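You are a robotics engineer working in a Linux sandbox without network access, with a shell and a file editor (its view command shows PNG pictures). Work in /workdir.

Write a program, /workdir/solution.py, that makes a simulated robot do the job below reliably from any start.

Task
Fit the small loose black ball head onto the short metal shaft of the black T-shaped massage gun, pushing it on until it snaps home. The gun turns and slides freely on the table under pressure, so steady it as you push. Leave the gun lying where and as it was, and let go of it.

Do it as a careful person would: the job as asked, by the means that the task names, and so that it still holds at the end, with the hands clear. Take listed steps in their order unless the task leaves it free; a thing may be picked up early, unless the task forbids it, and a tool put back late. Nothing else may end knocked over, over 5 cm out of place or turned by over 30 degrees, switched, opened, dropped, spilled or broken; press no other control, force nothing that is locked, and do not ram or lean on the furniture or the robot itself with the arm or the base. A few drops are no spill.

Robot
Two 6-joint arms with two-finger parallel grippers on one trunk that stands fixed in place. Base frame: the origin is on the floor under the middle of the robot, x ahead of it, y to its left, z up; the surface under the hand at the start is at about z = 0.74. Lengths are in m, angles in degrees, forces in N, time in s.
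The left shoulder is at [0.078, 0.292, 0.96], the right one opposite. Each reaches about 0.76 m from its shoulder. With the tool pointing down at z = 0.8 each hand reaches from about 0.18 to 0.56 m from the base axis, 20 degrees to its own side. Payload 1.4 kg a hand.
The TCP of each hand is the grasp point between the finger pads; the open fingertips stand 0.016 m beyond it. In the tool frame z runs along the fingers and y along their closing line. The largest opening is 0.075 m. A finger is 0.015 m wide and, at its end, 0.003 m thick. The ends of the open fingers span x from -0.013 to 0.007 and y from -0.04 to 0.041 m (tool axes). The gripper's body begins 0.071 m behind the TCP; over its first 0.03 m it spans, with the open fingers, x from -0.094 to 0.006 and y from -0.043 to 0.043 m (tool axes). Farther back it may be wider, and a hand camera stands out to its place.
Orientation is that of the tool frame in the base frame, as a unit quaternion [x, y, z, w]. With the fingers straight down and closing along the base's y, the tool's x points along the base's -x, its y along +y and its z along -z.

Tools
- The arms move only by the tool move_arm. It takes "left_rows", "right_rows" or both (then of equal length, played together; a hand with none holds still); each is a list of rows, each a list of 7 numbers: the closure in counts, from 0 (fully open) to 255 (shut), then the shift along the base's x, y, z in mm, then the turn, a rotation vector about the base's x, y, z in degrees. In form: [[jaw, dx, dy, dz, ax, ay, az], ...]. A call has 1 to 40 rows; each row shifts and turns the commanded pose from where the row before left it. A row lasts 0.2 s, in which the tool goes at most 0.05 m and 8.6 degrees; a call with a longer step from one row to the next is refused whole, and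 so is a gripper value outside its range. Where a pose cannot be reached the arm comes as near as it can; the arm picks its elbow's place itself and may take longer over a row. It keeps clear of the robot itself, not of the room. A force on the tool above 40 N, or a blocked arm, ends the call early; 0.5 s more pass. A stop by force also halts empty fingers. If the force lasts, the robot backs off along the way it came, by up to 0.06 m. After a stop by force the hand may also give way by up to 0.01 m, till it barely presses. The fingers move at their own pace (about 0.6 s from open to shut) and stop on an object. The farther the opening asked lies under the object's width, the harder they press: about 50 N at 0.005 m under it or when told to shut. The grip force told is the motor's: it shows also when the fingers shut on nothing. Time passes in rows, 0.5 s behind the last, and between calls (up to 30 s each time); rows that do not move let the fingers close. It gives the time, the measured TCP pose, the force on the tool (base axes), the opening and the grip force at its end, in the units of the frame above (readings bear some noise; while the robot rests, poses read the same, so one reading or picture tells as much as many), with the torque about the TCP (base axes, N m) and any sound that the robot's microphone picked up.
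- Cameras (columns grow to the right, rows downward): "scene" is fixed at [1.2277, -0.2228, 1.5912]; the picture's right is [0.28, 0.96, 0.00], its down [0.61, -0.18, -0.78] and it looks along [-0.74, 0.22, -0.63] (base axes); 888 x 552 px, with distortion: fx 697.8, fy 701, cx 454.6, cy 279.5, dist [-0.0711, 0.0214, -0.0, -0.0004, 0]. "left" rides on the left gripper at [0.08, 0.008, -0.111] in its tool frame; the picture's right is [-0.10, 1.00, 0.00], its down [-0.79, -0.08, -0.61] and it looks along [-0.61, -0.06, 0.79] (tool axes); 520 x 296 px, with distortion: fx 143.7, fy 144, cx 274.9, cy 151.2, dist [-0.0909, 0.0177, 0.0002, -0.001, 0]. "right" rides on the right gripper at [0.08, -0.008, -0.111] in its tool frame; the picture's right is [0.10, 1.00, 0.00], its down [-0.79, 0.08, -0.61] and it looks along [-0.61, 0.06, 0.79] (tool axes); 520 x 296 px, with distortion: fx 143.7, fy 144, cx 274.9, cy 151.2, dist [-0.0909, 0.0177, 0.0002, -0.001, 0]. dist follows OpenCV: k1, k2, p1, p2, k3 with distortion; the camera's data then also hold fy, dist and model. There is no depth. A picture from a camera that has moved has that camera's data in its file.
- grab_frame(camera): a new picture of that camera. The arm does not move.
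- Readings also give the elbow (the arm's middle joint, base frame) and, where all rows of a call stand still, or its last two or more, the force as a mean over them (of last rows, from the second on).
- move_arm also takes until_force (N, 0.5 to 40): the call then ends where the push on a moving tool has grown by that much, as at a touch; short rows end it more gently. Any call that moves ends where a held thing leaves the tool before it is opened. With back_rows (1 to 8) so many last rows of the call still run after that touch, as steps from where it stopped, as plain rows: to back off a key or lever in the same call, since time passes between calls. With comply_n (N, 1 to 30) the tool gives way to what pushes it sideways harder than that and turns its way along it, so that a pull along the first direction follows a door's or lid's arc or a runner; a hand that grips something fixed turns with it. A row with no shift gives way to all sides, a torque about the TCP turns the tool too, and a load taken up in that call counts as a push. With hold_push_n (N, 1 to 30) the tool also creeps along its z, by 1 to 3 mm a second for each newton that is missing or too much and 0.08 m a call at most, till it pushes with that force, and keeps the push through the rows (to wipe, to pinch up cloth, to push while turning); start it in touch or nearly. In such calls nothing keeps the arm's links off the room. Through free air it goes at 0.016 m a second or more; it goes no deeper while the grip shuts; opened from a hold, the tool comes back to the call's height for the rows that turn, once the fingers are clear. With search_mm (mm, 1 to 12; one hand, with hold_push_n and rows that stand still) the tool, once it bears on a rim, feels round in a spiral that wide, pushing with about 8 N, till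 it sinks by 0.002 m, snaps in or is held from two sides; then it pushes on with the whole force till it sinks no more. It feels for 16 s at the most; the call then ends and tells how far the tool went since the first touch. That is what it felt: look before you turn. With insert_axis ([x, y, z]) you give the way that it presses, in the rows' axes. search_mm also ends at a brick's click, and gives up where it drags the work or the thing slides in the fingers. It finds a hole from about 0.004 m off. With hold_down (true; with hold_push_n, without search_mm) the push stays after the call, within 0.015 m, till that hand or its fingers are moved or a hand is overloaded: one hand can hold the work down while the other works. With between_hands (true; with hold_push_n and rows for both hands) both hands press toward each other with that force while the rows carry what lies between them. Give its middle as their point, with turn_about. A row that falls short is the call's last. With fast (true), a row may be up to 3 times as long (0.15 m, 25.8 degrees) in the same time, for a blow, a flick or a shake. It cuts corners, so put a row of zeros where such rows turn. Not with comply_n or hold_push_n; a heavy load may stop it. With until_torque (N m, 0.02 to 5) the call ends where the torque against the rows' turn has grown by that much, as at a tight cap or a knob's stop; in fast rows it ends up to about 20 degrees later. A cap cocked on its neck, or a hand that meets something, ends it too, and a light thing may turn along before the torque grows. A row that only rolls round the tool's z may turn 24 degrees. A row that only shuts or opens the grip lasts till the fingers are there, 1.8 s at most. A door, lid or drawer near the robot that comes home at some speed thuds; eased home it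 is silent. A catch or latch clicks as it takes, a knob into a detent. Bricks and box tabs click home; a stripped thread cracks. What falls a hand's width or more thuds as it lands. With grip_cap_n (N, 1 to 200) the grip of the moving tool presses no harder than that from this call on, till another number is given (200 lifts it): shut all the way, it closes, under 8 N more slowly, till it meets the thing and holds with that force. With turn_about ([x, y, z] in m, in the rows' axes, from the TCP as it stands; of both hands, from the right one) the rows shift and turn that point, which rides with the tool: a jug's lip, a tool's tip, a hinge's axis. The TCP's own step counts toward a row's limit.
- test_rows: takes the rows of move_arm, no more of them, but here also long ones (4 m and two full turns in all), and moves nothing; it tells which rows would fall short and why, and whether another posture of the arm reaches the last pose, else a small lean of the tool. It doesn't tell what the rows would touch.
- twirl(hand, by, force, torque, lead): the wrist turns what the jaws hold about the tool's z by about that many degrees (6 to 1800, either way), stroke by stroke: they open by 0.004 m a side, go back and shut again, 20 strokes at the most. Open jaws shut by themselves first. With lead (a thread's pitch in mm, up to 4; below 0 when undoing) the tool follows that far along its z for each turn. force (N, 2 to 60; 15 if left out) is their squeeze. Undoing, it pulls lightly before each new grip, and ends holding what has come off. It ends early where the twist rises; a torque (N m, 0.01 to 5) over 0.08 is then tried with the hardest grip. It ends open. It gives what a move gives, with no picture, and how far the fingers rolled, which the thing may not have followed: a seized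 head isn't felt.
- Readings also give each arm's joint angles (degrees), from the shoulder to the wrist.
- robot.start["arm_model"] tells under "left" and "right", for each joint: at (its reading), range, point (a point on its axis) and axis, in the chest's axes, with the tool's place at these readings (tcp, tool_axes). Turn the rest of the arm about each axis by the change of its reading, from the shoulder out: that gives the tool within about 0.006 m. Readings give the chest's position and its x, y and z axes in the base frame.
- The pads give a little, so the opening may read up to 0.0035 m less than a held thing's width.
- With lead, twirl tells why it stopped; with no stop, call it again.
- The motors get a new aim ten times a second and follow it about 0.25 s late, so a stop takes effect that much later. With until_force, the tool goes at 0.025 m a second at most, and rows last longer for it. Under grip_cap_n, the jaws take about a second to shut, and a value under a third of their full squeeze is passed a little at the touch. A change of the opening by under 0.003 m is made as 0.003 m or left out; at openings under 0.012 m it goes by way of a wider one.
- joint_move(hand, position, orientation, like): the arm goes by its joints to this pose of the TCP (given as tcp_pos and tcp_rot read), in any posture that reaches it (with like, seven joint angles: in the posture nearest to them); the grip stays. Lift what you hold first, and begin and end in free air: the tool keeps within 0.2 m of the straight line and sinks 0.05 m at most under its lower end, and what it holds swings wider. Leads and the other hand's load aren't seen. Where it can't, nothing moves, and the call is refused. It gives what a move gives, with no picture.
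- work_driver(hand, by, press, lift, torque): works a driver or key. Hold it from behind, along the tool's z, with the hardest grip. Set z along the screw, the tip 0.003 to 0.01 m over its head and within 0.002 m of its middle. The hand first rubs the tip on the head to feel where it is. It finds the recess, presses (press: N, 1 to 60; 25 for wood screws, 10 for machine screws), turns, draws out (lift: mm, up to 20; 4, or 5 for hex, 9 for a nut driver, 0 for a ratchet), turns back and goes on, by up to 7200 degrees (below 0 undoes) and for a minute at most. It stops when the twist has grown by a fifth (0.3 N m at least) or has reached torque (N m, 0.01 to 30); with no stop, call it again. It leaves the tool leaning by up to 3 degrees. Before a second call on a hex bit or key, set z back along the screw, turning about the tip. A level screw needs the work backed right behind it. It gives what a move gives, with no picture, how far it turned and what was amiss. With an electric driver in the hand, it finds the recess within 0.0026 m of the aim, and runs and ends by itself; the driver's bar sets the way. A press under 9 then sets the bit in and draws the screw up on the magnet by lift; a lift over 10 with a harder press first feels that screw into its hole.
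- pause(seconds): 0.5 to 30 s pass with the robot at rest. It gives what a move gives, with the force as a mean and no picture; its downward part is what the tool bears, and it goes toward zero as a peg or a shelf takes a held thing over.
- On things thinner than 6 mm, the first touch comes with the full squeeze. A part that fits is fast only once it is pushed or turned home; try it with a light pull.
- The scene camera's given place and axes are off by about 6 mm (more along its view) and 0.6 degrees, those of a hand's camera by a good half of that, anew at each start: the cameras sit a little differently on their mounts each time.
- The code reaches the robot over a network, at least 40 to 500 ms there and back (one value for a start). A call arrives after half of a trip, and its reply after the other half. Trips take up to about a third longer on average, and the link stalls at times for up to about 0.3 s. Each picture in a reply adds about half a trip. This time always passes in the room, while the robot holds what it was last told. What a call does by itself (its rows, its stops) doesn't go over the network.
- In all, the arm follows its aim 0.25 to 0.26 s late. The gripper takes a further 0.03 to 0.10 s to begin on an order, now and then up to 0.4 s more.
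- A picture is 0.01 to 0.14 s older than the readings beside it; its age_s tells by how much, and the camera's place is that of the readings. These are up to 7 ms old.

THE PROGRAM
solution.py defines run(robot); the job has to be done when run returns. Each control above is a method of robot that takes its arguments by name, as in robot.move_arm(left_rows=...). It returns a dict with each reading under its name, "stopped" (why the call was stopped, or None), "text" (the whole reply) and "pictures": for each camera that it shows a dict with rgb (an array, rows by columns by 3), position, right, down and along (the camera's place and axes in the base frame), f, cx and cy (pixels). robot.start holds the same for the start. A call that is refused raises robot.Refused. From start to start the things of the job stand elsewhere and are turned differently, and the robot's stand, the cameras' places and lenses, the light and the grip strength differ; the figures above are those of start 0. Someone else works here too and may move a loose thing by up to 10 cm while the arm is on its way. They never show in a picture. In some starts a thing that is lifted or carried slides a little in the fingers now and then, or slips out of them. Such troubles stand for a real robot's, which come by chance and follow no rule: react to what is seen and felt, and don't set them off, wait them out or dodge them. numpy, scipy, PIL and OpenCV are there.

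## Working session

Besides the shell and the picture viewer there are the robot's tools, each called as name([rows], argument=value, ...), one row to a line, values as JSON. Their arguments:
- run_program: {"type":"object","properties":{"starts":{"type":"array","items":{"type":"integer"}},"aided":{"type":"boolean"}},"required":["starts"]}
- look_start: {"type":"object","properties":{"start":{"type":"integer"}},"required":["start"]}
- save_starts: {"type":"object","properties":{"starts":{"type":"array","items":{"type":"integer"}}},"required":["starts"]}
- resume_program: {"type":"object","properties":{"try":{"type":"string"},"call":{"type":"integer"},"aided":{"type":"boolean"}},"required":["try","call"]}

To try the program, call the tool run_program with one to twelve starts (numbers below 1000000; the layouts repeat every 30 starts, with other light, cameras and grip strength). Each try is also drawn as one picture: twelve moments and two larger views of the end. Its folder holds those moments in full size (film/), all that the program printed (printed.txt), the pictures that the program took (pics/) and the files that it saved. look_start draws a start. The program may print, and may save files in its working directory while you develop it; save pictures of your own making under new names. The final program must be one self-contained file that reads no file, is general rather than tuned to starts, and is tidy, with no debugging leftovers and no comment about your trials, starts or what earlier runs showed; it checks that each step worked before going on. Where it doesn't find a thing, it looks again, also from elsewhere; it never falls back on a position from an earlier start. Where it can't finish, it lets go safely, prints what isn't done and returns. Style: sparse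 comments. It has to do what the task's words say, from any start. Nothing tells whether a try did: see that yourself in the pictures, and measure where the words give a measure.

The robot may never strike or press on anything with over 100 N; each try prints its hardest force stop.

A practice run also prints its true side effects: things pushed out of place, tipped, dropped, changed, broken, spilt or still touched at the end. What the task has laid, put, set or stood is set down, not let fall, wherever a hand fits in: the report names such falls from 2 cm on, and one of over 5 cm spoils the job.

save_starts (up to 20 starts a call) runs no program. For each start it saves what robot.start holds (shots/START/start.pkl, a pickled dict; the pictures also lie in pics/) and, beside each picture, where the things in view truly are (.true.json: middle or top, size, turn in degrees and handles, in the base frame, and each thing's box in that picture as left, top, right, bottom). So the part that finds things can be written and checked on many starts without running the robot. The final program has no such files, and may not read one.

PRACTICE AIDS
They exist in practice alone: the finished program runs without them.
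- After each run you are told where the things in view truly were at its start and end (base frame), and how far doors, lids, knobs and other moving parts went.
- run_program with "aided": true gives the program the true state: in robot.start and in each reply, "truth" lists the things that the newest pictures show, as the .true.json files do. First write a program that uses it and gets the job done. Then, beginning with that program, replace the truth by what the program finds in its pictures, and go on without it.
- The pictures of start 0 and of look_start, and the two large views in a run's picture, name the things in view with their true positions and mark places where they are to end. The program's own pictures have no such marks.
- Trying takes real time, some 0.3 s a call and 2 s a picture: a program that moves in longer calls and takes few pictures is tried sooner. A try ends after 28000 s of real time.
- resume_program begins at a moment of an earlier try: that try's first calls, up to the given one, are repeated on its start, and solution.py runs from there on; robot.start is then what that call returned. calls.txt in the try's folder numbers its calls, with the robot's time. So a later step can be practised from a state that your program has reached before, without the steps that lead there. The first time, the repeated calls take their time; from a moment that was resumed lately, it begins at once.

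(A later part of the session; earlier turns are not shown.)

run_program(starts=[117,118,119,120,121,122,123,124], aided=true)

```text
start 117: the program ran to its end; ended at 154 s after 135 calls; force stops 0; side effects: none; picture: runs/052_start117/film.png
truly, at the start (base frame, m): massage gun middle [0.591, 0.172, 0.76], turned -85.0 degrees; ball head middle [0.42, -0.01, 0.755], turned -90.0 degrees; mate cup middle [0.608, -0.167, 0.788], turned -90.0 degrees; flask cup middle [0.608, -0.265, 0.972], turned -70.0 degrees; vacuum flask middle [0.608, -0.265, 0.857], turned -70.0 degrees; flat side panel middle [0.665, 0.319, 0.74], its own corners [[0.559, 0.377, 0.74], [0.557, 0.265, 0.74], [0.772, 0.261, 0.74], [0.774, 0.373, 0.74]], 100% lying open
truly, at the end (base frame, m): massage gun middle [0.591, 0.171, 0.76], turned -86.0 degrees; mate cup middle [0.608, -0.167, 0.788], turned -90.0 degrees; ball head middle [0.644, 0.101, 0.761], turned -121.0 degrees; vacuum flask middle [0.608, -0.265, 0.857], turned -70.0 degrees; flask cup middle [0.608, -0.265, 0.972], turned -70.0 degrees; flat side panel middle [0.665, 0.319, 0.74], its own corners [[0.559, 0.377, 0.74], [0.557, 0.265, 0.74], [0.772, 0.261, 0.74], [0.774, 0.373, 0.74]], 100% lying open; phone middle [0.697, -0.02, 0.79], turned -130.0 degrees; flat side panel middle [0.726, 0.311, 0.741], its own corners [[0.622, 0.373, 0.741], [0.615, 0.262, 0.741], [0.83, 0.248, 0.74], [0.837, 0.36, 0.74]], 100% lying open; loose steel tube middle [0.779, 0.103, 0.745], turned -90.0 degrees; loose steel tube middle [0.791, 0.078, 0.745], turned -92.0 degrees; pen middle [0.6, -0.36, 0.745], turned -30.0 degrees; carton lid middle [0.783, -0.088, 0.795], turned to -0.0 degrees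 (shut 0.0, open 170.0); loose steel tube middle [0.82, 0.09, 0.745], turned -92.0 degrees; black case middle [0.745, -0.266, 0.767], turned -130.0 degrees; green carton middle [0.783, -0.088, 0.767], turned -130.0 degrees; loose steel tube middle [0.825, 0.058, 0.745], turned -92.0 degrees
truly, parts that move: carton lid turns from 0 (shut) to 170 (open) degrees: -0 at the start, -0 to -0 on the way, -0 at the end

start 118: the program ran to its end; ended at 1145 s after 960 calls; force stops 0; side effects: none; picture: runs/052_start118/film.png
truly, at the start (base frame, m): massage gun middle [0.49, 0.068, 0.76], turned -77.0 degrees; ball head middle [0.42, -0.11, 0.755], turned -90.0 degrees; flask cup middle [0.608, -0.365, 0.972], turned -70.0 degrees; mate cup middle [0.608, -0.267, 0.788], turned -90.0 degrees; vacuum flask middle [0.608, -0.365, 0.857], turned -70.0 degrees; phone middle [0.697, -0.12, 0.79], turned -130.0 degrees; flat side panel middle [0.665, 0.219, 0.74], its own corners [[0.559, 0.277, 0.74], [0.557, 0.165, 0.74], [0.772, 0.161, 0.74], [0.774, 0.273, 0.74]], 100% lying open
truly, at the end (base frame, m): massage gun middle [0.496, 0.067, 0.76], turned -77.0 degrees; ball head middle [0.423, -0.111, 0.754], turned 114.0 degrees; mate cup middle [0.608, -0.267, 0.788], turned -90.0 degrees; flat side panel middle [0.665, 0.219, 0.74], its own corners [[0.559, 0.277, 0.74], [0.557, 0.165, 0.74], [0.772, 0.161, 0.74], [0.774, 0.273, 0.74]], 100% lying open; phone middle [0.697, -0.12, 0.79], turned -130.0 degrees; flat side panel middle [0.726, 0.211, 0.741], its own corners [[0.622, 0.273, 0.741], [0.615, 0.162, 0.741], [0.83, 0.148, 0.74], [0.837, 0.26, 0.74]], 100% lying open; loose steel tube middle [0.779, 0.003, 0.745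], turned -90.0 degrees; carton lid middle [0.783, -0.188, 0.795], turned to -0.0 degrees (shut 0.0, open 170.0); green carton middle [0.783, -0.188, 0.767], turned -130.0 degrees; loose steel tube middle [0.791, -0.022, 0.745], turned -92.0 degrees; inner tier side panel middle [0.616, 0.506, 0.85], its own corners [[0.6, 0.56, 0.758], [0.632, 0.452, 0.758], [0.632, 0.452, 0.942], [0.6, 0.56, 0.942]], 5% lying open; panel sleeve middle [0.616, 0.506, 0.951], turned -164.0 degrees; loose steel tube middle [0.82, -0.01, 0.745], turned -92.0 degrees; panel sleeve middle [0.616, 0.506, 0.748], turned -164.0 degrees; black case middle [0.745, -0.366, 0.767], turned -130.0 degrees; loose steel tube middle [0.825, -0.042, 0.745], turned -92.0 degrees
truly, parts that move: carton lid turns from 0 (shut) to 170 (open) degrees: -0 at the start, -0 to -0 on the way, -0 at the end
Not done: the ball head is not fitted (the ball does not go onto the shaft).

start 119: the program ran to its end; ended at 87 s after 73 calls; force stops 0; side effects: none; picture: runs/052_start119/film.png
truly, at the start (base frame, m): massage gun middle [0.508, 0.127, 0.76], turned -18.0 degrees; ball head middle [0.42, -0.06, 0.755], turned -90.0 degrees; mate cup middle [0.608, -0.217, 0.788], turned -90.0 degrees; flask cup middle [0.608, -0.315, 0.972], turned -70.0 degrees; vacuum flask middle [0.608, -0.315, 0.857], turned -70.0 degrees; phone middle [0.697, -0.07, 0.79], turned -130.0 degrees
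truly, at the end (base frame, m): massage gun middle [0.511, 0.129, 0.76], turned -18.0 degrees; mate cup middle [0.608, -0.217, 0.788], turned -90.0 degrees; ball head middle [0.597, 0.151, 0.761], turned -42.0 degrees; phone middle [0.697, -0.07, 0.79], turned -130.0 degrees; vacuum flask middle [0.608, -0.315, 0.857], turned -70.0 degrees; flat side panel middle [0.665, 0.269, 0.74], its own corners [[0.559, 0.327, 0.74], [0.557, 0.215, 0.74], [0.772, 0.211, 0.74], [0.774, 0.323, 0.74]], 100% lying open; flask cup middle [0.608, -0.315, 0.972], turned -70.0 degrees; carton lid middle [0.783, -0.138, 0.795], turned to -0.0 degrees (shut 0.0, open 170.0); green carton middle [0.783, -0.138, 0.767], turned -130.0 degrees; pen middle [0.6, -0.41, 0.745], turned -30.0 degrees; flat side panel middle [0.726, 0.261, 0.741], its own corners [[0.622, 0.323, 0.741], [0.615, 0.212, 0.741], [0.83, 0.198, 0.74], [0.837, 0.31, 0.74]], 100% lying open; black case middle [0.745, -0.316, 0.767], turned -130.0 degrees; loose steel tube middle [0.791, 0.028, 0.745], turned -92.0 degrees; loose steel tube middle [0.779, 0.053, 0.745], turned -90.0 degrees; loose steel tube middle [0.825, 0.008, 0.745], turned -92.0 degrees; loose steel tube middle [0.82, 0.04, 0.745], turned -92.0 degrees
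truly, parts that move: carton lid turns from 0 (shut) to 170 (open) degrees: -0 at the start, -0 to -0 on the way, -0 at the end

start 120: the program ran to its end; ended at 104 s after 83 calls; force stops 0; side effects: none; picture: runs/052_start120/film.png
truly, at the start (base frame, m): massage gun middle [0.517, 0.164, 0.76], turned 27.0 degrees; ball head middle [0.47, -0.11, 0.755], turned -90.0 degrees; inner tier steel tube middle [0.667, 0.502, 0.951], turned -164.0 degrees; panel sleeve middle [0.666, 0.506, 0.951], turned -164.0 degrees; inner tier side panel middle [0.666, 0.506, 0.85], its own corners [[0.65, 0.56, 0.758], [0.682, 0.452, 0.758], [0.682, 0.452, 0.942], [0.65, 0.56, 0.942]], 5% lying open; flat side panel middle [0.715, 0.219, 0.74], its own corners [[0.608, 0.277, 0.74], [0.607, 0.165, 0.74], [0.821, 0.161, 0.74], [0.823, 0.273, 0.74]], 100% lying open; panel sleeve middle [0.666, 0.506, 0.748], turned -164.0 degrees; mate cup middle [0.658, -0.267, 0.788], turned -90.0 degrees; flask cup middle [0.658, -0.365, 0.972], turned -70.0 degrees; middle tier steel tube middle [0.619, 0.667, 0.951], turned -164.0 degrees; flat side panel middle [0.776, 0.211, 0.741], its own corners [[0.672, 0.273, 0.741], [0.665, 0.162, 0.741], [0.88, 0.149, 0.74], [0.887, 0.26, 0.74]], 100% lying open; panel sleeve middle [0.618, 0.671, 0.951], turned -164.0 degrees; vacuum flask middle [0.658, -0.365, 0.857], turned -70.0 degrees; phone middle [0.747, -0.12, 0.79], turned -130.0 degrees
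truly, at the end (base frame, m): massage gun middle [0.519, 0.167, 0.76], turned 27.0 degrees; ball head middle [0.565, 0.242, 0.761], turned 163.0 degrees; flat side panel middle [0.715, 0.219, 0.74], its own corners [[0.608, 0.277, 0.74], [0.607, 0.165, 0.74], [0.821, 0.161, 0.74], [0.823, 0.273, 0.74]], 100% lying open; flat side panel middle [0.776, 0.211, 0.741], its own corners [[0.672, 0.273, 0.741], [0.665, 0.162, 0.741], [0.88, 0.149, 0.74], [0.887, 0.26, 0.74]], 100% lying open; inner tier steel tube middle [0.667, 0.502, 0.951], turned -164.0 degrees; panel sleeve middle [0.666, 0.506, 0.951], turned -164.0 degrees; inner tier side panel middle [0.666, 0.506, 0.85], its own corners [[0.65, 0.56, 0.758], [0.682, 0.452, 0.758], [0.682, 0.452, 0.942], [0.65, 0.56, 0.942]], 5% lying open; mate cup middle [0.658, -0.267, 0.788], turned -90.0 degrees; phone middle [0.747, -0.12, 0.79], turned -130.0 degrees; panel sleeve middle [0.666, 0.506, 0.748], turned -164.0 degrees; loose steel tube middle [0.829, 0.004, 0.745], turned -90.0 degrees
truly, parts that move: carton lid turns from 0 (shut) to 170 (open) degrees: -0 at the start, -0 to -0 on the way, -0 at the end

start 121: the program ran to its end; ended at 94 s after 69 calls; force stops 0; side effects: none; picture: runs/052_start121/film.png
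truly, at the start (base frame, m): massage gun middle [0.363, 0.012, 0.76], turned -71.0 degrees; ball head middle [0.37, -0.11, 0.755], turned -90.0 degrees; flask cup middle [0.558, -0.365, 0.972], turned -70.0 degrees; mate cup middle [0.558, -0.267, 0.788], turned -90.0 degrees; vacuum flask middle [0.558, -0.365, 0.857], turned -70.0 degrees; phone middle [0.647, -0.12, 0.79], turned -130.0 degrees; flat side panel middle [0.615, 0.219, 0.74], its own corners [[0.509, 0.277, 0.74], [0.507, 0.165, 0.74], [0.722, 0.161, 0.74], [0.724, 0.273, 0.74]], 100% lying open; pen middle [0.55, -0.46, 0.745], turned -30.0 degrees; carton lid middle [0.733, -0.188, 0.795], turned to -0.0 degrees (shut 0.0, open 170.0); black case middle [0.695, -0.366, 0.767], turned -130.0 degrees; flat side panel middle [0.676, 0.211, 0.741], its own corners [[0.572, 0.273, 0.741], [0.565, 0.162, 0.741], [0.78, 0.148, 0.74], [0.787, 0.26, 0.74]], 100% lying open; green carton middle [0.733, -0.188, 0.767], turned -130.0 degrees
truly, at the end (base frame, m): massage gun middle [0.363, 0.011, 0.76], turned -72.0 degrees; ball head middle [0.431, -0.046, 0.761], turned -101.0 degrees; mate cup middle [0.558, -0.267, 0.788], turned -90.0 degrees; phone middle [0.647, -0.12, 0.79], turned -130.0 degrees; vacuum flask middle [0.558, -0.365, 0.857], turned -70.0 degrees; flat side panel middle [0.615, 0.219, 0.74], its own corners [[0.509, 0.277, 0.74], [0.507, 0.165, 0.74], [0.722, 0.161, 0.74], [0.724, 0.273, 0.74]], 100% lying open; flask cup middle [0.558, -0.365, 0.972], turned -70.0 degrees; carton lid middle [0.733, -0.188, 0.795], turned to -0.0 degrees (shut 0.0, open 170.0); green carton middle [0.733, -0.188, 0.767], turned -130.0 degrees; flat side panel middle [0.676, 0.211, 0.741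], its own corners [[0.572, 0.273, 0.741], [0.565, 0.162, 0.741], [0.78, 0.148, 0.74], [0.787, 0.26, 0.74]], 100% lying open; loose steel tube middle [0.729, 0.003, 0.745], turned -90.0 degrees; loose steel tube middle [0.741, -0.022, 0.745], turned -92.0 degrees; black case middle [0.695, -0.366, 0.767], turned -130.0 degrees; loose steel tube middle [0.775, -0.042, 0.745], turned -92.0 degrees; loose steel tube middle [0.77, -0.01, 0.745], turned -92.0 degrees; instruction leaflet middle [0.796, -0.286, 0.794], its own corners [[0.831, -0.159, 0.804], [0.678, -0.344, 0.806], [0.763, -0.413, 0.8], [0.913, -0.228, 0.779]], 100% lying open
truly, parts that move: carton lid turns from 0 (shut) to 170 (open) degrees: -0 at the start, -0 to -0 on the way, -0 at the end

start 122: the program ran to its end; ended at 124 s after 95 calls; force stops 0; side effects: none; picture: runs/052_start122/film.png
truly, at the start (base frame, m): massage gun middle [0.345, 0.221, 0.76], turned 11.0 degrees; ball head middle [0.37, -0.01, 0.755], turned -90.0 degrees; inner tier steel tube middle [0.567, 0.602, 0.951], turned -164.0 degrees; panel sleeve middle [0.566, 0.606, 0.951], turned -164.0 degrees; inner tier side panel middle [0.566, 0.606, 0.85], its own corners [[0.55, 0.66, 0.758], [0.582, 0.552, 0.758], [0.582, 0.552, 0.942], [0.55, 0.66, 0.942]], 5% lying open; flat side panel middle [0.615, 0.319, 0.74], its own corners [[0.509, 0.377, 0.74], [0.507, 0.265, 0.74], [0.722, 0.261, 0.74], [0.724, 0.373, 0.74]], 100% lying open; panel sleeve middle [0.566, 0.606, 0.748], turned -164.0 degrees; mate cup middle [0.558, -0.167, 0.788], turned -90.0 degrees; flat side panel middle [0.676, 0.311, 0.741], its own corners [[0.572, 0.373, 0.741], [0.565, 0.262, 0.741], [0.78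, 0.248, 0.74], [0.787, 0.36, 0.74]], 100% lying open; phone middle [0.647, -0.02, 0.79], turned -130.0 degrees; flask cup middle [0.558, -0.265, 0.972], turned -70.0 degrees; vacuum flask middle [0.558, -0.265, 0.857], turned -70.0 degrees; middle tier steel tube middle [0.519, 0.767, 0.951], turned -164.0 degrees; panel sleeve middle [0.518, 0.771, 0.951], turned -164.0 degrees; middle tier side panel middle [0.518, 0.771, 0.85], its own corners [[0.502, 0.825, 0.758], [0.534, 0.717, 0.758], [0.534, 0.717, 0.942], [0.502, 0.825, 0.942]], 6% lying open
truly, at the end (base frame, m): massage gun middle [0.345, 0.219, 0.76], turned 10.0 degrees; ball head middle [0.41, 0.279, 0.761], turned 140.0 degrees; flat side panel middle [0.615, 0.319, 0.74], its own corners [[0.509, 0.377, 0.74], [0.507, 0.265, 0.74], [0.722, 0.261, 0.74], [0.724, 0.373, 0.74]], 100% lying open; mate cup middle [0.558, -0.167, 0.788], turned -90.0 degrees; flat side panel middle [0.676, 0.311, 0.741], its own corners [[0.572, 0.373, 0.741], [0.565, 0.262, 0.741], [0.78, 0.248, 0.74], [0.787, 0.36, 0.74]], 100% lying open; vacuum flask middle [0.558, -0.265, 0.857], turned -70.0 degrees; flask cup middle [0.558, -0.265, 0.972], turned -70.0 degrees; phone middle [0.647, -0.02, 0.79], turned -130.0 degrees; loose steel tube middle [0.729, 0.103, 0.745], turned -90.0 degrees
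truly, parts that move: carton lid turns from 0 (shut) to 170 (open) degrees: -0 at the start, -0 to -0 on the way, -0 at the end

start 123: the program ran to its end; ended at 150 s after 120 calls; force stops 0; side effects: none; picture: runs/052_start123/film.png
truly, at the start (base frame, m): massage gun middle [0.487, 0.027, 0.76], turned -95.0 degrees; ball head middle [0.42, -0.11, 0.755], turned -90.0 degrees; mate cup middle [0.608, -0.267, 0.788], turned -90.0 degrees; flask cup middle [0.608, -0.365, 0.972], turned -70.0 degrees; vacuum flask middle [0.608, -0.365, 0.857], turned -70.0 degrees; flat side panel middle [0.665, 0.219, 0.74], its own corners [[0.559, 0.277, 0.74], [0.557, 0.165, 0.74], [0.772, 0.161, 0.74], [0.774, 0.273, 0.74]], 100% lying open; phone middle [0.697, -0.12, 0.79], turned -130.0 degrees
truly, at the end (base frame, m): massage gun middle [0.486, 0.027, 0.76], turned -96.0 degrees; ball head middle [0.525, -0.051, 0.761], turned -90.0 degrees; flat side panel middle [0.665, 0.219, 0.74], its own corners [[0.559, 0.277, 0.74], [0.557, 0.165, 0.74], [0.772, 0.161, 0.74], [0.774, 0.273, 0.74]], 100% lying open; mate cup middle [0.608, -0.267, 0.788], turned -90.0 degrees; flat side panel middle [0.726, 0.211, 0.741], its own corners [[0.622, 0.273, 0.741], [0.615, 0.162, 0.741], [0.83, 0.148, 0.74], [0.837, 0.26, 0.74]], 100% lying open; phone middle [0.697, -0.12, 0.79], turned -130.0 degrees; vacuum flask middle [0.608, -0.365, 0.857], turned -70.0 degrees; flask cup middle [0.608, -0.365, 0.972], turned -70.0 degrees; loose steel tube middle [0.779, 0.003, 0.745], turned -90.0 degrees; carton lid middle [0.783, -0.188, 0.795], turned to -0.0 degrees (shut 0.0, open 170.0); green carton middle [0.783, -0.188, 0.767], turned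 -130.0 degrees; loose steel tube middle [0.791, -0.022, 0.745], turned -92.0 degrees; inner tier side panel middle [0.616, 0.506, 0.85], its own corners [[0.6, 0.56, 0.758], [0.632, 0.452, 0.758], [0.632, 0.452, 0.942], [0.6, 0.56, 0.942]], 5% lying open; pen middle [0.6, -0.46, 0.745], turned -30.0 degrees; loose steel tube middle [0.82, -0.01, 0.745], turned -92.0 degrees; inner tier steel tube middle [0.617, 0.502, 0.748], turned -164.0 degrees
truly, parts that move: carton lid turns from 0 (shut) to 170 (open) degrees: -0 at the start, -0 to -0 on the way, -0 at the end

start 124: the program ran to its end; ended at 121 s after 71 calls; force stops 0; side effects: none; picture: runs/052_start124/film.png
truly, at the start (base frame, m): massage gun middle [0.385, 0.173, 0.76], turned -149.0 degrees; ball head middle [0.37, -0.06, 0.755], turned -90.0 degrees; flask cup middle [0.558, -0.315, 0.972], turned -70.0 degrees; mate cup middle [0.558, -0.217, 0.788], turned -90.0 degrees; vacuum flask middle [0.558, -0.315, 0.857], turned -70.0 degrees; inner tier steel tube middle [0.567, 0.552, 0.951], turned -164.0 degrees; panel sleeve middle [0.566, 0.556, 0.951], turned -164.0 degrees; phone middle [0.647, -0.07, 0.79], turned -130.0 degrees; flat side panel middle [0.615, 0.269, 0.74], its own corners [[0.509, 0.327, 0.74], [0.507, 0.215, 0.74], [0.722, 0.211, 0.74], [0.724, 0.323, 0.74]], 100% lying open; inner tier side panel middle [0.566, 0.556, 0.85], its own corners [[0.55, 0.61, 0.758], [0.582, 0.502, 0.758], [0.582, 0.502, 0.942], [0.55, 0.61, 0.942]], 5% lying open; flat side panel middle [0.676, 0.261, 0.741], its own corners [[0.572, 0.323, 0.741], [0.565, 0.212, 0.741], [0.78, 0.198, 0.74], [0.787, 0.31, 0.74]], 100% lying open; panel sleeve middle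 [0.566, 0.556, 0.748], turned -164.0 degrees; pen middle [0.55, -0.41, 0.745], turned -30.0 degrees
truly, at the end (base frame, m): massage gun middle [0.385, 0.173, 0.76], turned -149.0 degrees; ball head middle [0.345, 0.094, 0.761], turned -67.0 degrees; flat side panel middle [0.615, 0.269, 0.74], its own corners [[0.509, 0.327, 0.74], [0.507, 0.215, 0.74], [0.722, 0.211, 0.74], [0.724, 0.323, 0.74]], 100% lying open; flat side panel middle [0.676, 0.261, 0.741], its own corners [[0.572, 0.323, 0.741], [0.565, 0.212, 0.741], [0.78, 0.198, 0.74], [0.787, 0.31, 0.74]], 100% lying open; phone middle [0.647, -0.07, 0.79], turned -130.0 degrees; mate cup middle [0.558, -0.217, 0.788], turned -90.0 degrees; loose steel tube middle [0.729, 0.053, 0.745], turned -90.0 degrees; loose steel tube middle [0.741, 0.028, 0.745], turned -92.0 degrees
truly, parts that move: carton lid turns from 0 (shut) to 170 (open) degrees: -0 at the start, -0 to -0 on the way, -0 at the end
```

```bash
cd /workdir; python dev/sum.py 052 | cut -c1-260 | head -40; sed -n 1,110p runs/052_start118/log.txt | cut -c1-200
```

```text
117 3.26 right [-60. -74.2] 270/45/0 fit 174/-5/0 slide[-174 -132 20] np3 err[0.8 -0.1 -2.9] tilt3/1 tries1 SNAP@press 7 17 regrips1 dist 0mm/0 gun 1mm/-1 top1 135 152.6 (([27.5, 1. , 0. ]), 1) HOME
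118 3.49 right [-60.8 -73.8] 265/40/-6 fit 150/-25/0 slide[-33 -16 -100] np9 err[0.7 -0.6 0.9] tilt25/1 tries25 NOSNAP regrips0 dist 0mm/0 gun 6mm/0 top2 960 1143.4 (([111. , -158.2, -7. ]), 59)
      ## trouble in  fit_ball the ball does not go onto the shaft
      ## trouble in  fit_ball the ball does not go onto the shaft
      ## trouble in  fit_ball the ball does not go onto the shaft
      ## trouble in  fit_ball the ball does not go onto the shaft
      ## trouble in  fit_ball the ball does not go onto the shaft
119 2.28 right [-96.4 0.8] 175/35/-7 fit 177/-23/0 slide[-71 -91 -60] np2 err[0.2 0.6 0.7] tilt2/1 tries1 SNAP@b [0.7 0. regrips0 dist 0mm/0 gun 4mm/0 top1 73 85.6 (([29. , 0.5, 0. ]), 1) HOME
120 2.09 right [-60. -41.5] 90/5/0 fit 177/-28/-2 slide[-35 -58 140] np2 err[0.3 0.2 -0.1] tilt4/1 tries1 SNAP@b [0.7 0. regrips0 dist 0mm/0 gun 4mm/0 top1 83 102.8 (([29. , -1.1, 0. ]), 1) HOME
121 1.66 right [-97.2 0.8] 174/45/-6 fit 171/-13/1 np2 err[0.9 -0.7 2. ] tilt3/1 tries1 SNAP@b [0.7 0. regrips0 dist 0mm/0 gun 1mm/-1 top1 69 91.2 (([29.2, 0.1, 0. ]), 1) HOME
122 2.93 left [-60. -74.2] 270/45/0 fit 174/-5/0 slide[0 0 -40] np3 err[-0.3 -0.2 1.3] tilt2/1 tries1 SNAP@b [0.7 0. regrips0 dist 0mm/0 gun 2mm/-1 top2 95 121.8 (([28.4, 0.8, 0. ]), 1) HOME
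123 1.80 right [-95.5 -0. ] 180/25/0 fit 196/-30/0 slide[-62 14 0] np2 err[0.4 0.9 -2.2] tilt5/2 tries1 SNAP@press 7 22 regrips1 dist 0mm/0 gun 1mm/-1 top2 120 148.1 (([27.5, -0.1, 0. ]), 1) HOME
124 3.63 right [-60.8 -73. ] 266/30/-7 fit 198/-30/0 slide[0 0 60] np3 err[0.7 0. -0.1] tilt3/1 tries1 SNAP@b [0.7 0. regrips0 dist 0mm/0 gun 0mm/0 top0 71 117.3 (([29. , 0.1, 0. ]), 1) HOME
L   0 scene ss c1 g74/100 b100/100 est[ 112.7 -154.4   -3.1] true[ 111.7 -155.2   -6. ] tilt0/1 dg[ 3.2 -1.8 -0.1]-0.4 db[ 3.3 -1.7 -0. ]
L   0 left  ss c4 g95/100 b100/100 l100/100 est[ 112.7 -154.4   -3.2] true[ 111.7 -155.2   -6. ] tilt0/1 dg[-3.3 -1.1 -0. ]-0.3 db[-2.8 -1.2 -0. ]
L   0 right ss c4 g50/58 b100/100 r91/91 est[ 112.7 -154.2   -3.1] true[ 111.7 -155.2   -6. ] tilt0/1 dg[-2.9 -0.5 -0. ]-0.2 db[-2.1 -0.7 -0. ]
# survey
    1  10.6 move l7 p[  360.    298.1  1030. ] F[ 2.5 -0.7  1.6] g75.0 true[ 111.7 -155.2   -6. ] t0 
    2  12.8 move r7 p[ 361.5 -299.7 1031.2] F[ 0.3 -0.8  0.2] g75.0 true[ 111.7 -155.2   -6. ] t0 
L   3 left  ss c1 g100/100 b100/100 l84/100 est[ 112.7 -154.3   -3.1] true[ 111.7 -155.2   -6. ] tilt0/1 dg[-3.1 -1.2 -0.1]-0.1 db[-2.2 -1.7 -0. ]
L   4 right ss c2 g88/100 b100/100 r55/100 est[ 112.8 -154.2   -3.3] true[ 111.7 -155.2   -6. ] tilt0/1 dg[-3.7 -0.7 -0.1]-0.2 db[-2.9 -1.  -0. ]
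L   5 scene ss c0 g74/100 b100/100 est[ 112.9 -154.3   -3.3] true[ 111.7 -155.2   -6. ] tilt0/1 dg[-3.8 -0.5 -0.1]-0.2 db[-2.9 -1.  -0. ]
# take_both
# fetch_ball
# locate gun
L   6 scene ss c0 g74/100 b100/100 est[ 112.9 -154.4   -3.2] true[ 111.7 -155.2   -6. ] tilt0/1 dg[-3.8 -0.5 -0.1]-0.2 db[-3.  -1.1 -0. ]
# locate ball
L   7 scene ss c0 g74/100 b100/100 est[ 112.9 -154.4   -3.1] true[ 111.7 -155.2   -6. ] tilt0/1 dg[-3.8 -0.5 -0.2]-0.2 db[-3.  -1.1 -0. ]
# plan 2.09 carrier right hold [-95.5  -0. ] 180/25/0 fit 198/-30/0 pick 90/-30/0 slide[-66 -30 -20] 2.3s
# close_in right ball [-1.   0.   8.5] [ 2.   0.7  1.6]
    8  23.8 move r17 p[ 420.  -115.8  825.9] F[-0.7 -1.1  1.5] g75.0 true[ 111.7 -155.2   -6. ] t0 
L   9 right ss c3 g33/53 b100/100 r100/100 est[ 112.8 -154.4   -3.3] true[ 111.7 -155.2   -6. ] tilt0/1 dg[-4.4 -0.1 -0.1]-0.2 db[-3.9 -0.4 -0.1]
   10  26.4 move r6 p[ 417.4 -109.   793. ] F[-0.  -0.3  2.1] g75.0 true[ 111.7 -155.2   -6. ] t0 
L  11 right hs c1 b100/100 r100/100 est[ 112.7 -154.4   -3.3] true[ 111.7 -155.2   -6. ] tilt0/1 dg[-4. -0. -0.]-0.2 db[-3.5 -0.3 -0.1]
   12  28.8 move r5 p[ 413.9 -109.2  771.8] F[-2.1 -0.2  2.5] g75.0 true[ 111.7 -155.2   -6. ] t0 
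   13  30.3 move r4 p[ 416.8 -108.6  772.2] F[-0.3 -0.2  1.1] g75.0 true[ 111.7 -155.2   -6. ] t0 
L  14 right ss c1 g13/21 b100/100 r100/100 est[ 112.7 -154.4   -3.3] true[ 111.7 -155.2   -6. ] tilt0/1 dg[-3.8 -0.1  0. ]-0.2 db[-3.2 -0.4 -0.1]
   15  32.1 move r1 p[ 416.  -108.7  772. ] F[-3.2 -0.3  1.8] g52.9 true[ 111.7 -155.2   -6. ] t0 
   16  33.6 move r4 p[ 420.4 -108.5  769.3] F[ 0.  -1.1  0.8] g52.9 true[ 111.7 -155.2   -6. ] t0 
   17  35.1 move r4 p[ 419.3 -108.2  767.6] F[ 1.3 -0.7  1.3] g52.9 true[ 111.7 -155.2   -6. ] t0 
   18  36.7 move r4 p[ 418.4 -109.2  766.4] F[ 0.7 -0.2  1.9] g52.9 true[ 111.7 -155.2   -6. ] t0 
L  19 right hs c0 b100/100 est[ 112.7 -154.4   -3.3] true[ 111.7 -155.2   -6. ] tilt0/1 dg[-3.8 -0.1  0. ]-0.2 db[-3.3 -0.4 -0.1]
   20  38.5 move r1 p[ 418.4 -109.6  765.6] F[ 0.1 -0.7  0.8] g39.9 true[ 111.7 -155.2   -6. ] t0 
   21  40.0 move r4 p[ 417.9 -109.6  763.4] F[-0.1 -0.8  1. ] g39.9 true[ 111.7 -155.2   -6. ] t0 
   22  41.5 move r4 p[ 414.3 -110.2  759.3] F[-3.7  0.1  1.8] g39.9 true[ 107.1 -157.3   -7. ] t21 
   23  43.0 move r4 p[ 417.1 -109.6  761.4] F[-3.3  0.3  1.3] g39.9 true[ 106.1 -157.    -7. ] t25 
   24  44.5 move r4 p[ 416.8 -109.7  761.5] F[-2.9  0.3  0.3] g39.9 true[ 106.1 -157.    -7. ] t25 
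   25  46.1 move r4 p[ 417.1 -109.6  761.8] F[-1.9  0.   0.6] g39.9 true[ 106.1 -157.    -7. ] t25 
   26  47.6 move r4 p[ 419.  -109.2  763.9] F[-2.2  0.7  0.4] g39.9 true[ 106.1 -157.    -7. ] t25 
   27  49.1 move r4 p[ 419.3 -109.8  764.3] F[-3.2  0.1  1.3] g39.9 true[ 106.1 -157.    -7. ] t25 
   28  50.6 move r4 p[ 419.4 -109.8  764.3] F[ 1.2  0.5 -0.1] g39.9 true[ 106.1 -157.    -7. ] t25 
L  29 right hs c11 b83/83 est[ 112.7 -154.4   -3.3] true[ 106.1 -157.    -7. ] tilt25/1 dg[-4.3  0.4 -0. ]-0.3 db[-0.8 -4.8  0.9]
   30  52.8 move r4 p[ 418.4 -107.2  763.8] F[ 0.8 -0.5  0.3] g39.9 true[ 106.1 -157.    -7. ] t25 
   31  54.4 move r4 p[ 413.9 -105.8  761.7] F[-0.2 -0.5  0.6] g39.9 true[ 106.1 -157.    -7. ] t25 
   32  55.9 move r4 p[ 414.3 -106.8  761.8] F[-1.8 -0.1  1.1] g39.9 true[ 106.1 -157.    -7. ] t25 
   33  57.4 move r4 p[ 415.  -106.   762.5] F[-3.1 -0.4  1. ] g39.9 true[ 106.1 -157.    -7. ] t25 
   34  58.9 move r4 p[ 415.1 -106.   762.5] F[-2.5 -0.7  0.6] g39.9 true[ 106.1 -157.    -7. ] t25 
   35  60.4 move r4 p[ 416.3 -105.4  762.8] F[ 0.4 -0.5 -0.3] g39.9 true[ 106.1 -157.    -7. ] t25 
L  36 right hs c4 b88/88 est[ 112.7 -154.4   -3.3] true[ 106.1 -157.    -7. ] tilt25/1 dg[-4.5  0.6 -0. ]-0.3 db[-1.1 -4.5  0.9]
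   37  62.6 move r4 p[ 415.9 -104.   763.1] F[-2.1 -0.3  1.1] g39.9 true[ 106.1 -157.    -7. ] t25 
   38  64.1 move r4 p[ 415.8 -102.8  763.3] F[ 0.4 -0.5  0.5] g39.9 true[ 106.1 -157.    -7. ] t25 
   39  65.6 move r4 p[ 415.8 -102.8  763.1] F[-0.8 -0.3  1.1] g39.9 true[ 106.1 -157.    -7. ] t25 
   40  67.1 move r4 p[ 415.  -103.1  762.7] F[ 1.6 -0.3  0.2] g39.9 true[ 106.1 -157.    -7. ] t25 
L  41 right hs c0 b85/85 est[ 112.7 -154.4   -3.3] true[ 106.1 -157.    -7. ] tilt25/1 dg[-4.5  0.6 -0. ]-0.3 db[-1.1 -4.6  0.9]
   42  69.2 move r1 p[ 415.  -103.3  762.6] F[ 0.4  0.2  1. ] g25.2 true[ 106.1 -157.    -7. ] t25 
   43  70.9 move r5 p[ 408.5 -104.3  814.2] F[ 0.6  0.1 -1.8] g25.2 true[ 105.5 -164.1   44. ] t25 
L  44 right ss c8 g30/59 b48/48 est[ 109.1 -159.4   47. ] true[ 105.5 -164.1   44. ] tilt25/1 dg[-5.1  0.2  0. ]-0.3 db[-1.1 -1.7  0.2]
# locate gun
L  45 scene ss c7 g73/100 b25/25 est[ 107.6 -161.    49.4] true[ 105.5 -164.1   44. ] tilt25/1 dg[-4.7  0.2  0. ]-0.3 db[-2.7 -0.8  2.5]
# plan 2.04 carrier right hold [-95.5  -0. ] 180/25/0 fit 199/-31/-0 pick 91/-31/-0 slide[-65 -31 -20] 0.3s
# close_in left gun [ 0.  0.  6.] [ 2.5  1.5  2.5]
   46  76.0 move l13 p[ 518.   128.3  830.4] F[-4.3  1.6 -0.6] g75.0 true[ 105.5 -164.1   45. ] t25 
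L  47 left  sh c2 g82/98 l100/100 est[ 107.8 -160.7   49.7] true[ 105.5 -164.1   45. ] tilt25/1 dg[-5.   0.2  0. ]-0.3 db[-2.8 -0.8  1.6]
   48  78.8 move l7 p[ 530.2  119.9  799.3] F[-1.4  1.   1.8] g75.0 true[ 105.5 -164.1   45. ] t25 
   49  80.3 move l4 p[ 527.6  120.2  796.7] F[ 0.8  0.3  1.2] g75.0 true[ 105.5 -164.1   45. ] t25 
L  50 left  sh c1 g77/92 l68/68 est[ 107.8 -160.4   49.9] true[ 105.5 -164.1   45. ] tilt25/1 dg[-5.4  0.4  0. ]-0.3 db[-2.8 -0.6  1.9]
   51  82.1 move l1 p[ 527.4  120.2  796.4] F[-2.   1.5  1.6] g64.0 true[ 105.5 -164.1   45. ] t25 
   52  84.0 move l6 p[ 524.8  120.3  770.5] F[-0.5  0.7  2.1] g64.0 true[ 105.5 -164.1   45. ] t25 
L  53 left  sh c0 g81/84 est[ 108.1 -160.3   50.2] true[ 105.5 -164.1   45. ] tilt25/1 dg[-5.4  0.3  0. ]-0.3 db[-2.6 -0.9  2.2]
   54  86.1 move l1 p[ 525.   120.4  768.9] F[-2.   1.4  1.6] g41.6 true[ 104.6 -163.9   45. ] t25 
L  55 left  sh c0 g64/66 est[ 108.  -160.1   50.3] true[ 104.6 -163.9   45. ] tilt25/1 dg[-5.6  0.4 -0. ]-0.2 db[-2.5 -1.9  2.3]
# slide_gun 0.012
# step_aside right
   56  88.0 move r3 p[ 406.6 -104.8  848.7] F[-0.1  0.  -2.8] g25.2 true[ 105.1 -166.    79. ] t25 
   57  90.1 move l7 p[ 480.7   78.   769.1] F[ 6.4 -0.8  0.5] g41.6 true[102.5 -53.5  79. ] t25 
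L  58 left  sh c0 g55/66 est[101.9 -49.1  81.8] true[102.5 -53.5  79. ] tilt25/1 dg[-6.3 -1.3  0.3]0.3 db[-3.2 -1.2  2. ]
L  59 scene ss c2 g52/75 b27/27 est[102.6 -50.2  84.6] true[102.5 -53.5  79. ] tilt25/1 dg[-5.8  0.7 -0.6]0.6 db[-3.7 -1.1  2.5]
# fit_ball
   60  93.1 move r5 p[461.1 -67.4 815.9] F[-4.9 -1.7  1.7] g25.2 true[60.1 -3.7 46. ] t26 
L  61 right ss c8 g64/82 b48/48 est[60.5 -2.  45.7] true[60.1 -3.7 46. ] tilt26/1 dg[-4.8  0.7 -0.3]0.7 db[-3.4 -0.3 -1.1]
L  62 left  ss c2 g54/66 b31/31 est[60.2 -2.4 47.4] true[60.1 -3.7 46. ] tilt26/1 dg[-4.9  0.9 -0.7]0.7 db[-3.9  0.2  0.1]
L  63 scene ss c1 g52/75 b27/27 est[60.2 -2.3 47.4] true[60.1 -3.7 46. ] tilt26/1 dg[-5.   0.8 -0.8]0.6 db[-4.1 -0.1 -0.2]
# bring_ball [ 20.   0.  22.] [ 5.  5.  5.] ['right']
   64  96.9 move r6 p[464.7 -57.3 790. ] F[-5.3 -1.1  1.5] g25.2 true[ 49.6   0.3  20. ] t25 
L  65 right ss c1 g51/70 b48/48 est[49.7 -0.3 20.5] true[ 49.6   0.3  20. ] tilt25/1 dg[-3.9  0.9 -0.9]0.6 db[-4.4  0.6 -1. ]
# seek_shaft
# bring_ball [ 10.   0.   1.] [ 3.   2.   2.5]
   66  99.3 move r5 p[465.8 -45.4 771.7] F[-4.4 -1.4  1.6] g27.7 true[37.5 -0.   2. ] t25 
L  67 right ss c1 g46/66 b54/54 est[38.4 -0.7  2.5] true[37.5 -0.   2. ] tilt25/1 dg[-3.8  0.9 -0.8]0.6 db[-4.2  0.1 -0.9]
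L  68 left  sh c1 g44/56 est[38.4 -0.7  2.5] true[37.5 -0.   2. ] tilt25/1 dg[-3.9  1.  -0.9]0.6 db[-4.3  0.1 -0.9]
L  69 scene ss c1 g36/62 b27/27 est[38.2 -0.6  2.9] true[37.5 -0.   2. ] tilt25/1 dg[-4.1  1.  -1. ]0.6 db[-4.4  0.3 -0.7]
# bring_ball [ 0.7  0.  -1.5] [ 1.8  1.   1.5]
   70 102.7 move r4 p[467.  -36.4 767.9] F[-5.9 -1.8  2. ] g27.9 true[28.5  0.  -2. ] t25 
L  71 right ss c1 g52/72 b44/44 est[29.2 -0.5 -1.4] true[28.5  0.  -2. ] tilt25/1 dg[-4.   1.1 -1. ]0.6 db[-4.3  0.4 -0.8]
L  72 left  sh c0 g38/50 est[29.2 -0.5 -1.4] true[28.5  0.  -2. ] tilt25/1 dg[-4.1  1.1 -1. ]0.6 db[-4.3  0.5 -0.8]
# bring_ball [ 0.7  0.   2.5] [ 1.8  1.   1.5]
   73 105.7 move r4 p[467.3 -35.7 768.8] F[-3.7 -0.9  1. ] g27.9 true[27.5 -0.1 -2. ] t24 
   74 107.3 move r4 p[467.2 -36.4 769.8] F[-3.4 -0.8  0.4] g27.9 true[27.5 -0.1 -1. ] t23 
   75 108.8 move r4 p[467.  -36.2 771. ] F[-3.2 -0.8  0. ] g27.9 true[27.5 -0.1  1. ] t23 
L  76 right ss c1 g57/78 b44/44 est[28.3 -0.9  1.8] true[27.5 -0.1  1. ] tilt23/1 dg[-4.   1.1 -1. ]0.6 db[-4.7  0.3 -0.6]
L  77 left  sh c0 g41/53 est[28.2 -0.9  1.8] true[27.5 -0.1  1. ] tilt23/1 dg[-4.   1.1 -1. ]0.6 db[-4.7  0.3 -0.6]
# press 3 0
   78 111.7 move l4 p[ 478.6   77.8  768.9] F[ 7.8 -0.9  2.5] g41.6 r4 p[465.7 -34.2 771. ] F[-7.3 -3.7  2.3] g27.9 true[27.5 -0.1  1. ] t23 
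L  79 right ss c2 g60/79 b46/46 est[28.1 -1.   2.3] true[27.5 -0.1  1. ] tilt23/1 dg[-3.3  1.6 -1.2]0.8 db[-4.   1.  -0.4]
L  80 left  sh c1 g42/55 est[28.1 -1.   2.1] true[27.5 -0.1  1. ] tilt23/1 dg[-3.6  1.5 -1.1]0.8 db[-4.3  0.9 -0.4]
# press 3 5
   81 115.0 move l6 p[ 477.5   77.3  768.6] F[ 2.9  1.1  3.6] g41.6 r6 p[462.7 -34.  762.5] F[ 1.4 -1.3  4. ] g27.9 true[26.7 -2.2 -7. ] t23 
L  82 right ss c0 g49/71 b46/46 est[27.8 -2.8 -5.5] true[26.7 -2.2 -7. ] tilt23/1 dg[-3.1  1.3 -1.2]0.7 db[-3.3  0.2 -0.1]
L  83 left  sh c1 g37/49 est[27.8 -2.8 -5.6] true[26.7 -2.2 -7. ] tilt23/1 dg[-3.3  1.2 -1.1]0.6 db[-3.6  0.2 -0.1]
   84 117.7 move l2 p[ 478.    78.1  769.1] F[ 3.9 -0.1 -0.6] g41.6 true[26.7 -2.2 -7. ] t23 
# bring_ball [ 10.    2.5   1. ] [ 3.   2.   2.5]
   85 119.4 move r5 p[463.8 -37.7 762.9] F[ 6.4  2.1 -0.5] g27.9 true[27.7 -2.  -7. ] t23 
   86 120.9 move r4 p[463.6 -47.2 763.2] F[ 6.3  2.1 -2.4] g27.9 true[37.7 -1.  -7. ] t24 
```

```bash
cd /workdir; grep -E '^# (plan|press 3 5|bring_ball \[ *10|seek|fit_ball|slide|put|fetch|take)|^## ' -A1 runs/052_start118/log.txt | grep -v '^--' | cut -c1-170 | sed -n 1,110p
```

```text
# take_both
# fetch_ball
# locate gun
# plan 2.09 carrier right hold [-95.5  -0. ] 180/25/0 fit 198/-30/0 pick 90/-30/0 slide[-66 -30 -20] 2.3s
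# close_in right ball [-1.   0.   8.5] [ 2.   0.7  1.6]
# plan 2.04 carrier right hold [-95.5  -0. ] 180/25/0 fit 199/-31/-0 pick 91/-31/-0 slide[-65 -31 -20] 0.3s
# close_in left gun [ 0.  0.  6.] [ 2.5  1.5  2.5]
# slide_gun 0.012
# step_aside right
# fit_ball
   60  93.1 move r5 p[461.1 -67.4 815.9] F[-4.9 -1.7  1.7] g25.2 true[60.1 -3.7 46. ] t26 
# seek_shaft
# bring_ball [ 10.   0.   1.] [ 3.   2.   2.5]
   66  99.3 move r5 p[465.8 -45.4 771.7] F[-4.4 -1.4  1.6] g27.7 true[37.5 -0.   2. ] t25 
# press 3 5
   81 115.0 move l6 p[ 477.5   77.3  768.6] F[ 2.9  1.1  3.6] g41.6 r6 p[462.7 -34.  762.5] F[ 1.4 -1.3  4. ] g27.9 true[26.7 -2.2 -7. ] t23 
# bring_ball [ 10.    2.5   1. ] [ 3.   2.   2.5]
   85 119.4 move r5 p[463.8 -37.7 762.9] F[ 6.4  2.1 -0.5] g27.9 true[27.7 -2.  -7. ] t23 
# press 3 5
  111 150.6 move l6 p[ 476.8   77.4  768.4] F[-0.6  2.2  3.6] g41.6 r6 p[466.1 -36.2 762.1] F[ 0.5 -1.1  5.3] g27.9 true[28.2  3.  -7. ] t27 
# bring_ball [10.  -2.5  1. ] [ 3.   2.   2.5]
  115 154.7 move r5 p[464.4 -40.1 762.6] F[ 6.6  2.3  0.8] g27.9 true[29.5  0.1 -7. ] t26 
# press 3 5
  133 175.1 move l6 p[ 476.8   77.3  768.4] F[ 3.6  0.   3.6] g41.6 r6 p[458.3 -35.6 762.3] F[ 4.  -0.3  3.6] g27.9 true[28. -5. -7.] t25 
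# bring_ball [ 10.   0.   1.] [ 3.   2.   2.5]
  137 179.4 move r6 p[453.5 -38.2 763.7] F[ 3.8  1.6  0.1] g27.9 true[29.5 -9.9 -6. ] t41 
# press 3 5
  161 209.8 move l7 p[ 476.4   77.5  768.4] F[ 2.5  0.8  3.7] g41.6 r7 p[458.5 -34.5 764.8] F[ 1.  -0.4  2.3] g27.9 true[27.8 -3.  -5. ] t44 
## trouble in seek_shaft the ball does not go onto the shaft
## trouble in fit_ball the ball does not go onto the shaft
# back_off
# slide_gun 0.005
# step_aside right
# take_both
# locate gun
# plan 2.39 carrier right hold [-95.5  -0. ] 180/25/0 fit 199/-31/-0 pick 91/-31/-0 slide[-64 -31 -20] 0.4s
# close_in left gun [ 0.  0.  6.] [ 2.5  1.5  2.5]
# slide_gun 0.012
# step_aside right
# fit_ball
  191 245.5 move r5 p[459.6 -67.3 814.1] F[-5.2 -1.4  0.7] g27.7 true[60.7 -0.6 44. ] t27 
# seek_shaft
# bring_ball [ 10.   0.   1.] [ 3.   2.   2.5]
  197 251.8 move r5 p[464.3 -44.4 770.9] F[-4.6 -1.7  1.6] g27.7 true[ 37.3   2.    1. ] t25 
# press 3 5
  223 283.0 move l6 p[ 475.8   77.6  768.9] F[-0.3  2.6  4.5] g41.6 r6 p[462.6 -33.9 762.9] F[-5.1 -2.5  3.8] g27.7 true[27.5 -0.1 -7. ] t27 
# bring_ball [ 10.    2.5   1. ] [ 3.   2.   2.5]
  227 287.1 move r5 p[464.2 -38.3 763.6] F[ 5.8  1.9 -1.4] g27.7 true[28.5  0.  -7. ] t26 
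# press 3 5
  251 315.5 move l6 p[ 475.5   77.2  769.1] F[ 0.6  1.5  5.1] g41.6 r6 p[464.1 -37.  762.7] F[-0.3 -1.2  3.5] g27.7 true[29.3  2.1 -7. ] t25 
# bring_ball [10.  -2.5  1. ] [ 3.   2.   2.5]
  255 319.6 move r5 p[458.6 -40.1 763.2] F[ 5.5  1.3 -1.5] g27.7 true[31.9 -3.6 -7. ] t26 
# press 3 5
  281 350.4 move l6 p[ 475.4   76.9  769.2] F[-0.1  1.8  4.4] g41.6 r6 p[458.4 -37.3 762.9] F[-2.4 -1.5  3.7] g27.7 true[30.9 -3.7 -7. ] t26 
# bring_ball [ 10.   0.   1.] [ 3.   2.   2.5]
  285 354.9 move r6 p[452.5 -41.  764.3] F[ 4.   1.1 -1.1] g27.7 true[32.7 -7.1 -6. ] t43 
# press 3 5
  317 392.7 move l6 p[ 475.3   76.7  769.1] F[-0.8  1.7  4.5] g41.6 r6 p[443.7 -46.6 763.9] F[-0.8 -0.2  3.4] g27.7 true[ 39.5 -13.3  -6. ] t44 
## trouble in seek_shaft the ball does not go onto the shaft
## trouble in fit_ball the ball does not go onto the shaft
# back_off
# slide_gun 0.005
# step_aside right
# take_both
# locate gun
# plan 3.07 carrier right hold [-95.5  -0. ] 180/25/0 fit 199/-31/-0 pick 91/-31/-0 slide[-66 -31 -20] 0.6s
# plan 3.45 carrier right hold [-60.8 -73.8] 265/40/-6 fit 156/-30/0 pick 290/-0/1 slide[ -33  -16 -100] 2.3s
# close_in left gun [ 0.  0.  6.] [ 2.5  1.5  2.5]
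# slide_gun 0.012
# step_aside right
# fit_ball
  347 432.1 move r6 p[461.9 -65.4 814.9] F[-8.1 -1.9  1.3] g27.7 true[57.6 -3.8 45. ] t28 
# seek_shaft
# bring_ball [ 10.   0.   1.] [ 3.   2.   2.5]
  353 438.2 move r6 p[467.1 -45.5 769.9] F[-4.8 -1.5  1.9] g27.7 true[ 38.2   3.1   0. ] t26 
# press 3 5
  379 468.0 move l6 p[ 477.7   78.3  767.8] F[ 3.2  1.   4.1] g41.6 r6 p[468.4 -34.  762.5] F[-2.4 -2.1  4.5] g27.7 true[27.1  3.9 -7. ] t26 
# bring_ball [ 10.    2.5   1. ] [ 3.   2.   2.5]
  383 472.2 move r5 p[468.7 -37.2 763.3] F[ 5.8  2.1 -0.3] g27.7 true[27.2  2.9 -7. ] t27 
# press 3 5
  403 495.5 move l6 p[ 476.7   77.7  767.7] F[ 2.3  1.1  4.6] g41.6 r6 p[464.3 -35.1 762.7] F[ 0.5 -1.3  3.5] g27.7 true[28.4  1.  -7. ] t26 
# bring_ball [10.  -2.5  1. ] [ 3.   2.   2.5]
  407 500.0 move r5 p[463.5 -38.2 763.1] F[ 5.2  2.2 -0.5] g27.7 true[28.6 -1.  -7. ] t27 
# press 3 5
  436 535.6 move l6 p[ 476.2   77.6  767.7] F[ 3.4  0.4  4.5] g41.6 r6 p[459.3 -37.  762. ] F[-2.9 -0.8  5.4] g27.7 true[29.8 -2.8 -7. ] t26 
# bring_ball [ 10.   0.   1.] [ 3.   2.   2.5]
  440 540.1 move r6 p[454.  -39.5 763.3] F[ 3.9  1.8  0.5] g27.7 true[30.3 -7.8 -6. ] t43 
# press 3 5
  471 577.2 move l6 p[ 475.8   77.6  767.9] F[ 2.5  0.8  4.6] g41.6 r6 p[454.  -38.6 764.6] F[ 0.  -0.3  1.6] g27.7 true[33.1 -5.5 -5. ] t46 
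## trouble in seek_shaft the ball does not go onto the shaft
## trouble in fit_ball the ball does not go onto the shaft
# back_off
# slide_gun 0.005
# step_aside right
# take_both
# locate gun
# plan 3.43 carrier right hold [-60.8 -73.4] 265/35/-7 fit 151/-31/-0 pick 91/-31/-0 slide[ -32  -15 -100] 0.6s
# plan 3.46 carrier right hold [-60.8 -73.8] 265/40/-6 fit 156/-30/0 pick 290/-0/1 slide[ -32  -15 -100] 1.8s
# close_in left gun [ 0.  0.  6.] [ 2.5  1.5  2.5]
# slide_gun 0.012
# step_aside right
# fit_ball
  504 629.5 move r36 p[ 343.1   23.   816.5] F[-1.1 -4.2  0.6] g27.7 true[ 56.1  10.5  47. ] t28 
# seek_shaft
# bring_ball [ 10.   0.   1.] [ 3.   2.   2.5]
  510 635.6 move r6 p[ 358.5   31.9  767.5] F[-2.2 -3.7  1.9] g27.7 true[41.7  1.  -2. ] t27 
# press 3 5
  527 653.1 move l6 p[ 460.9   98.1  765. ] F[-1.3  0.1  2.5] g36.5 r6 p[ 371.5   30.3  761.8] F[-1.4 -1.4  2.9] g27.7 true[28.9  4.7 -7. ] t27 
# bring_ball [ 10.    2.5   1. ] [ 3.   2.   2.5]
  531 657.5 move r5 p[ 362.4   30.8  762.3] F[ 0.8  0.4 -0.1] g27.7 true[35.9  6.6 -7. ] t27 
```

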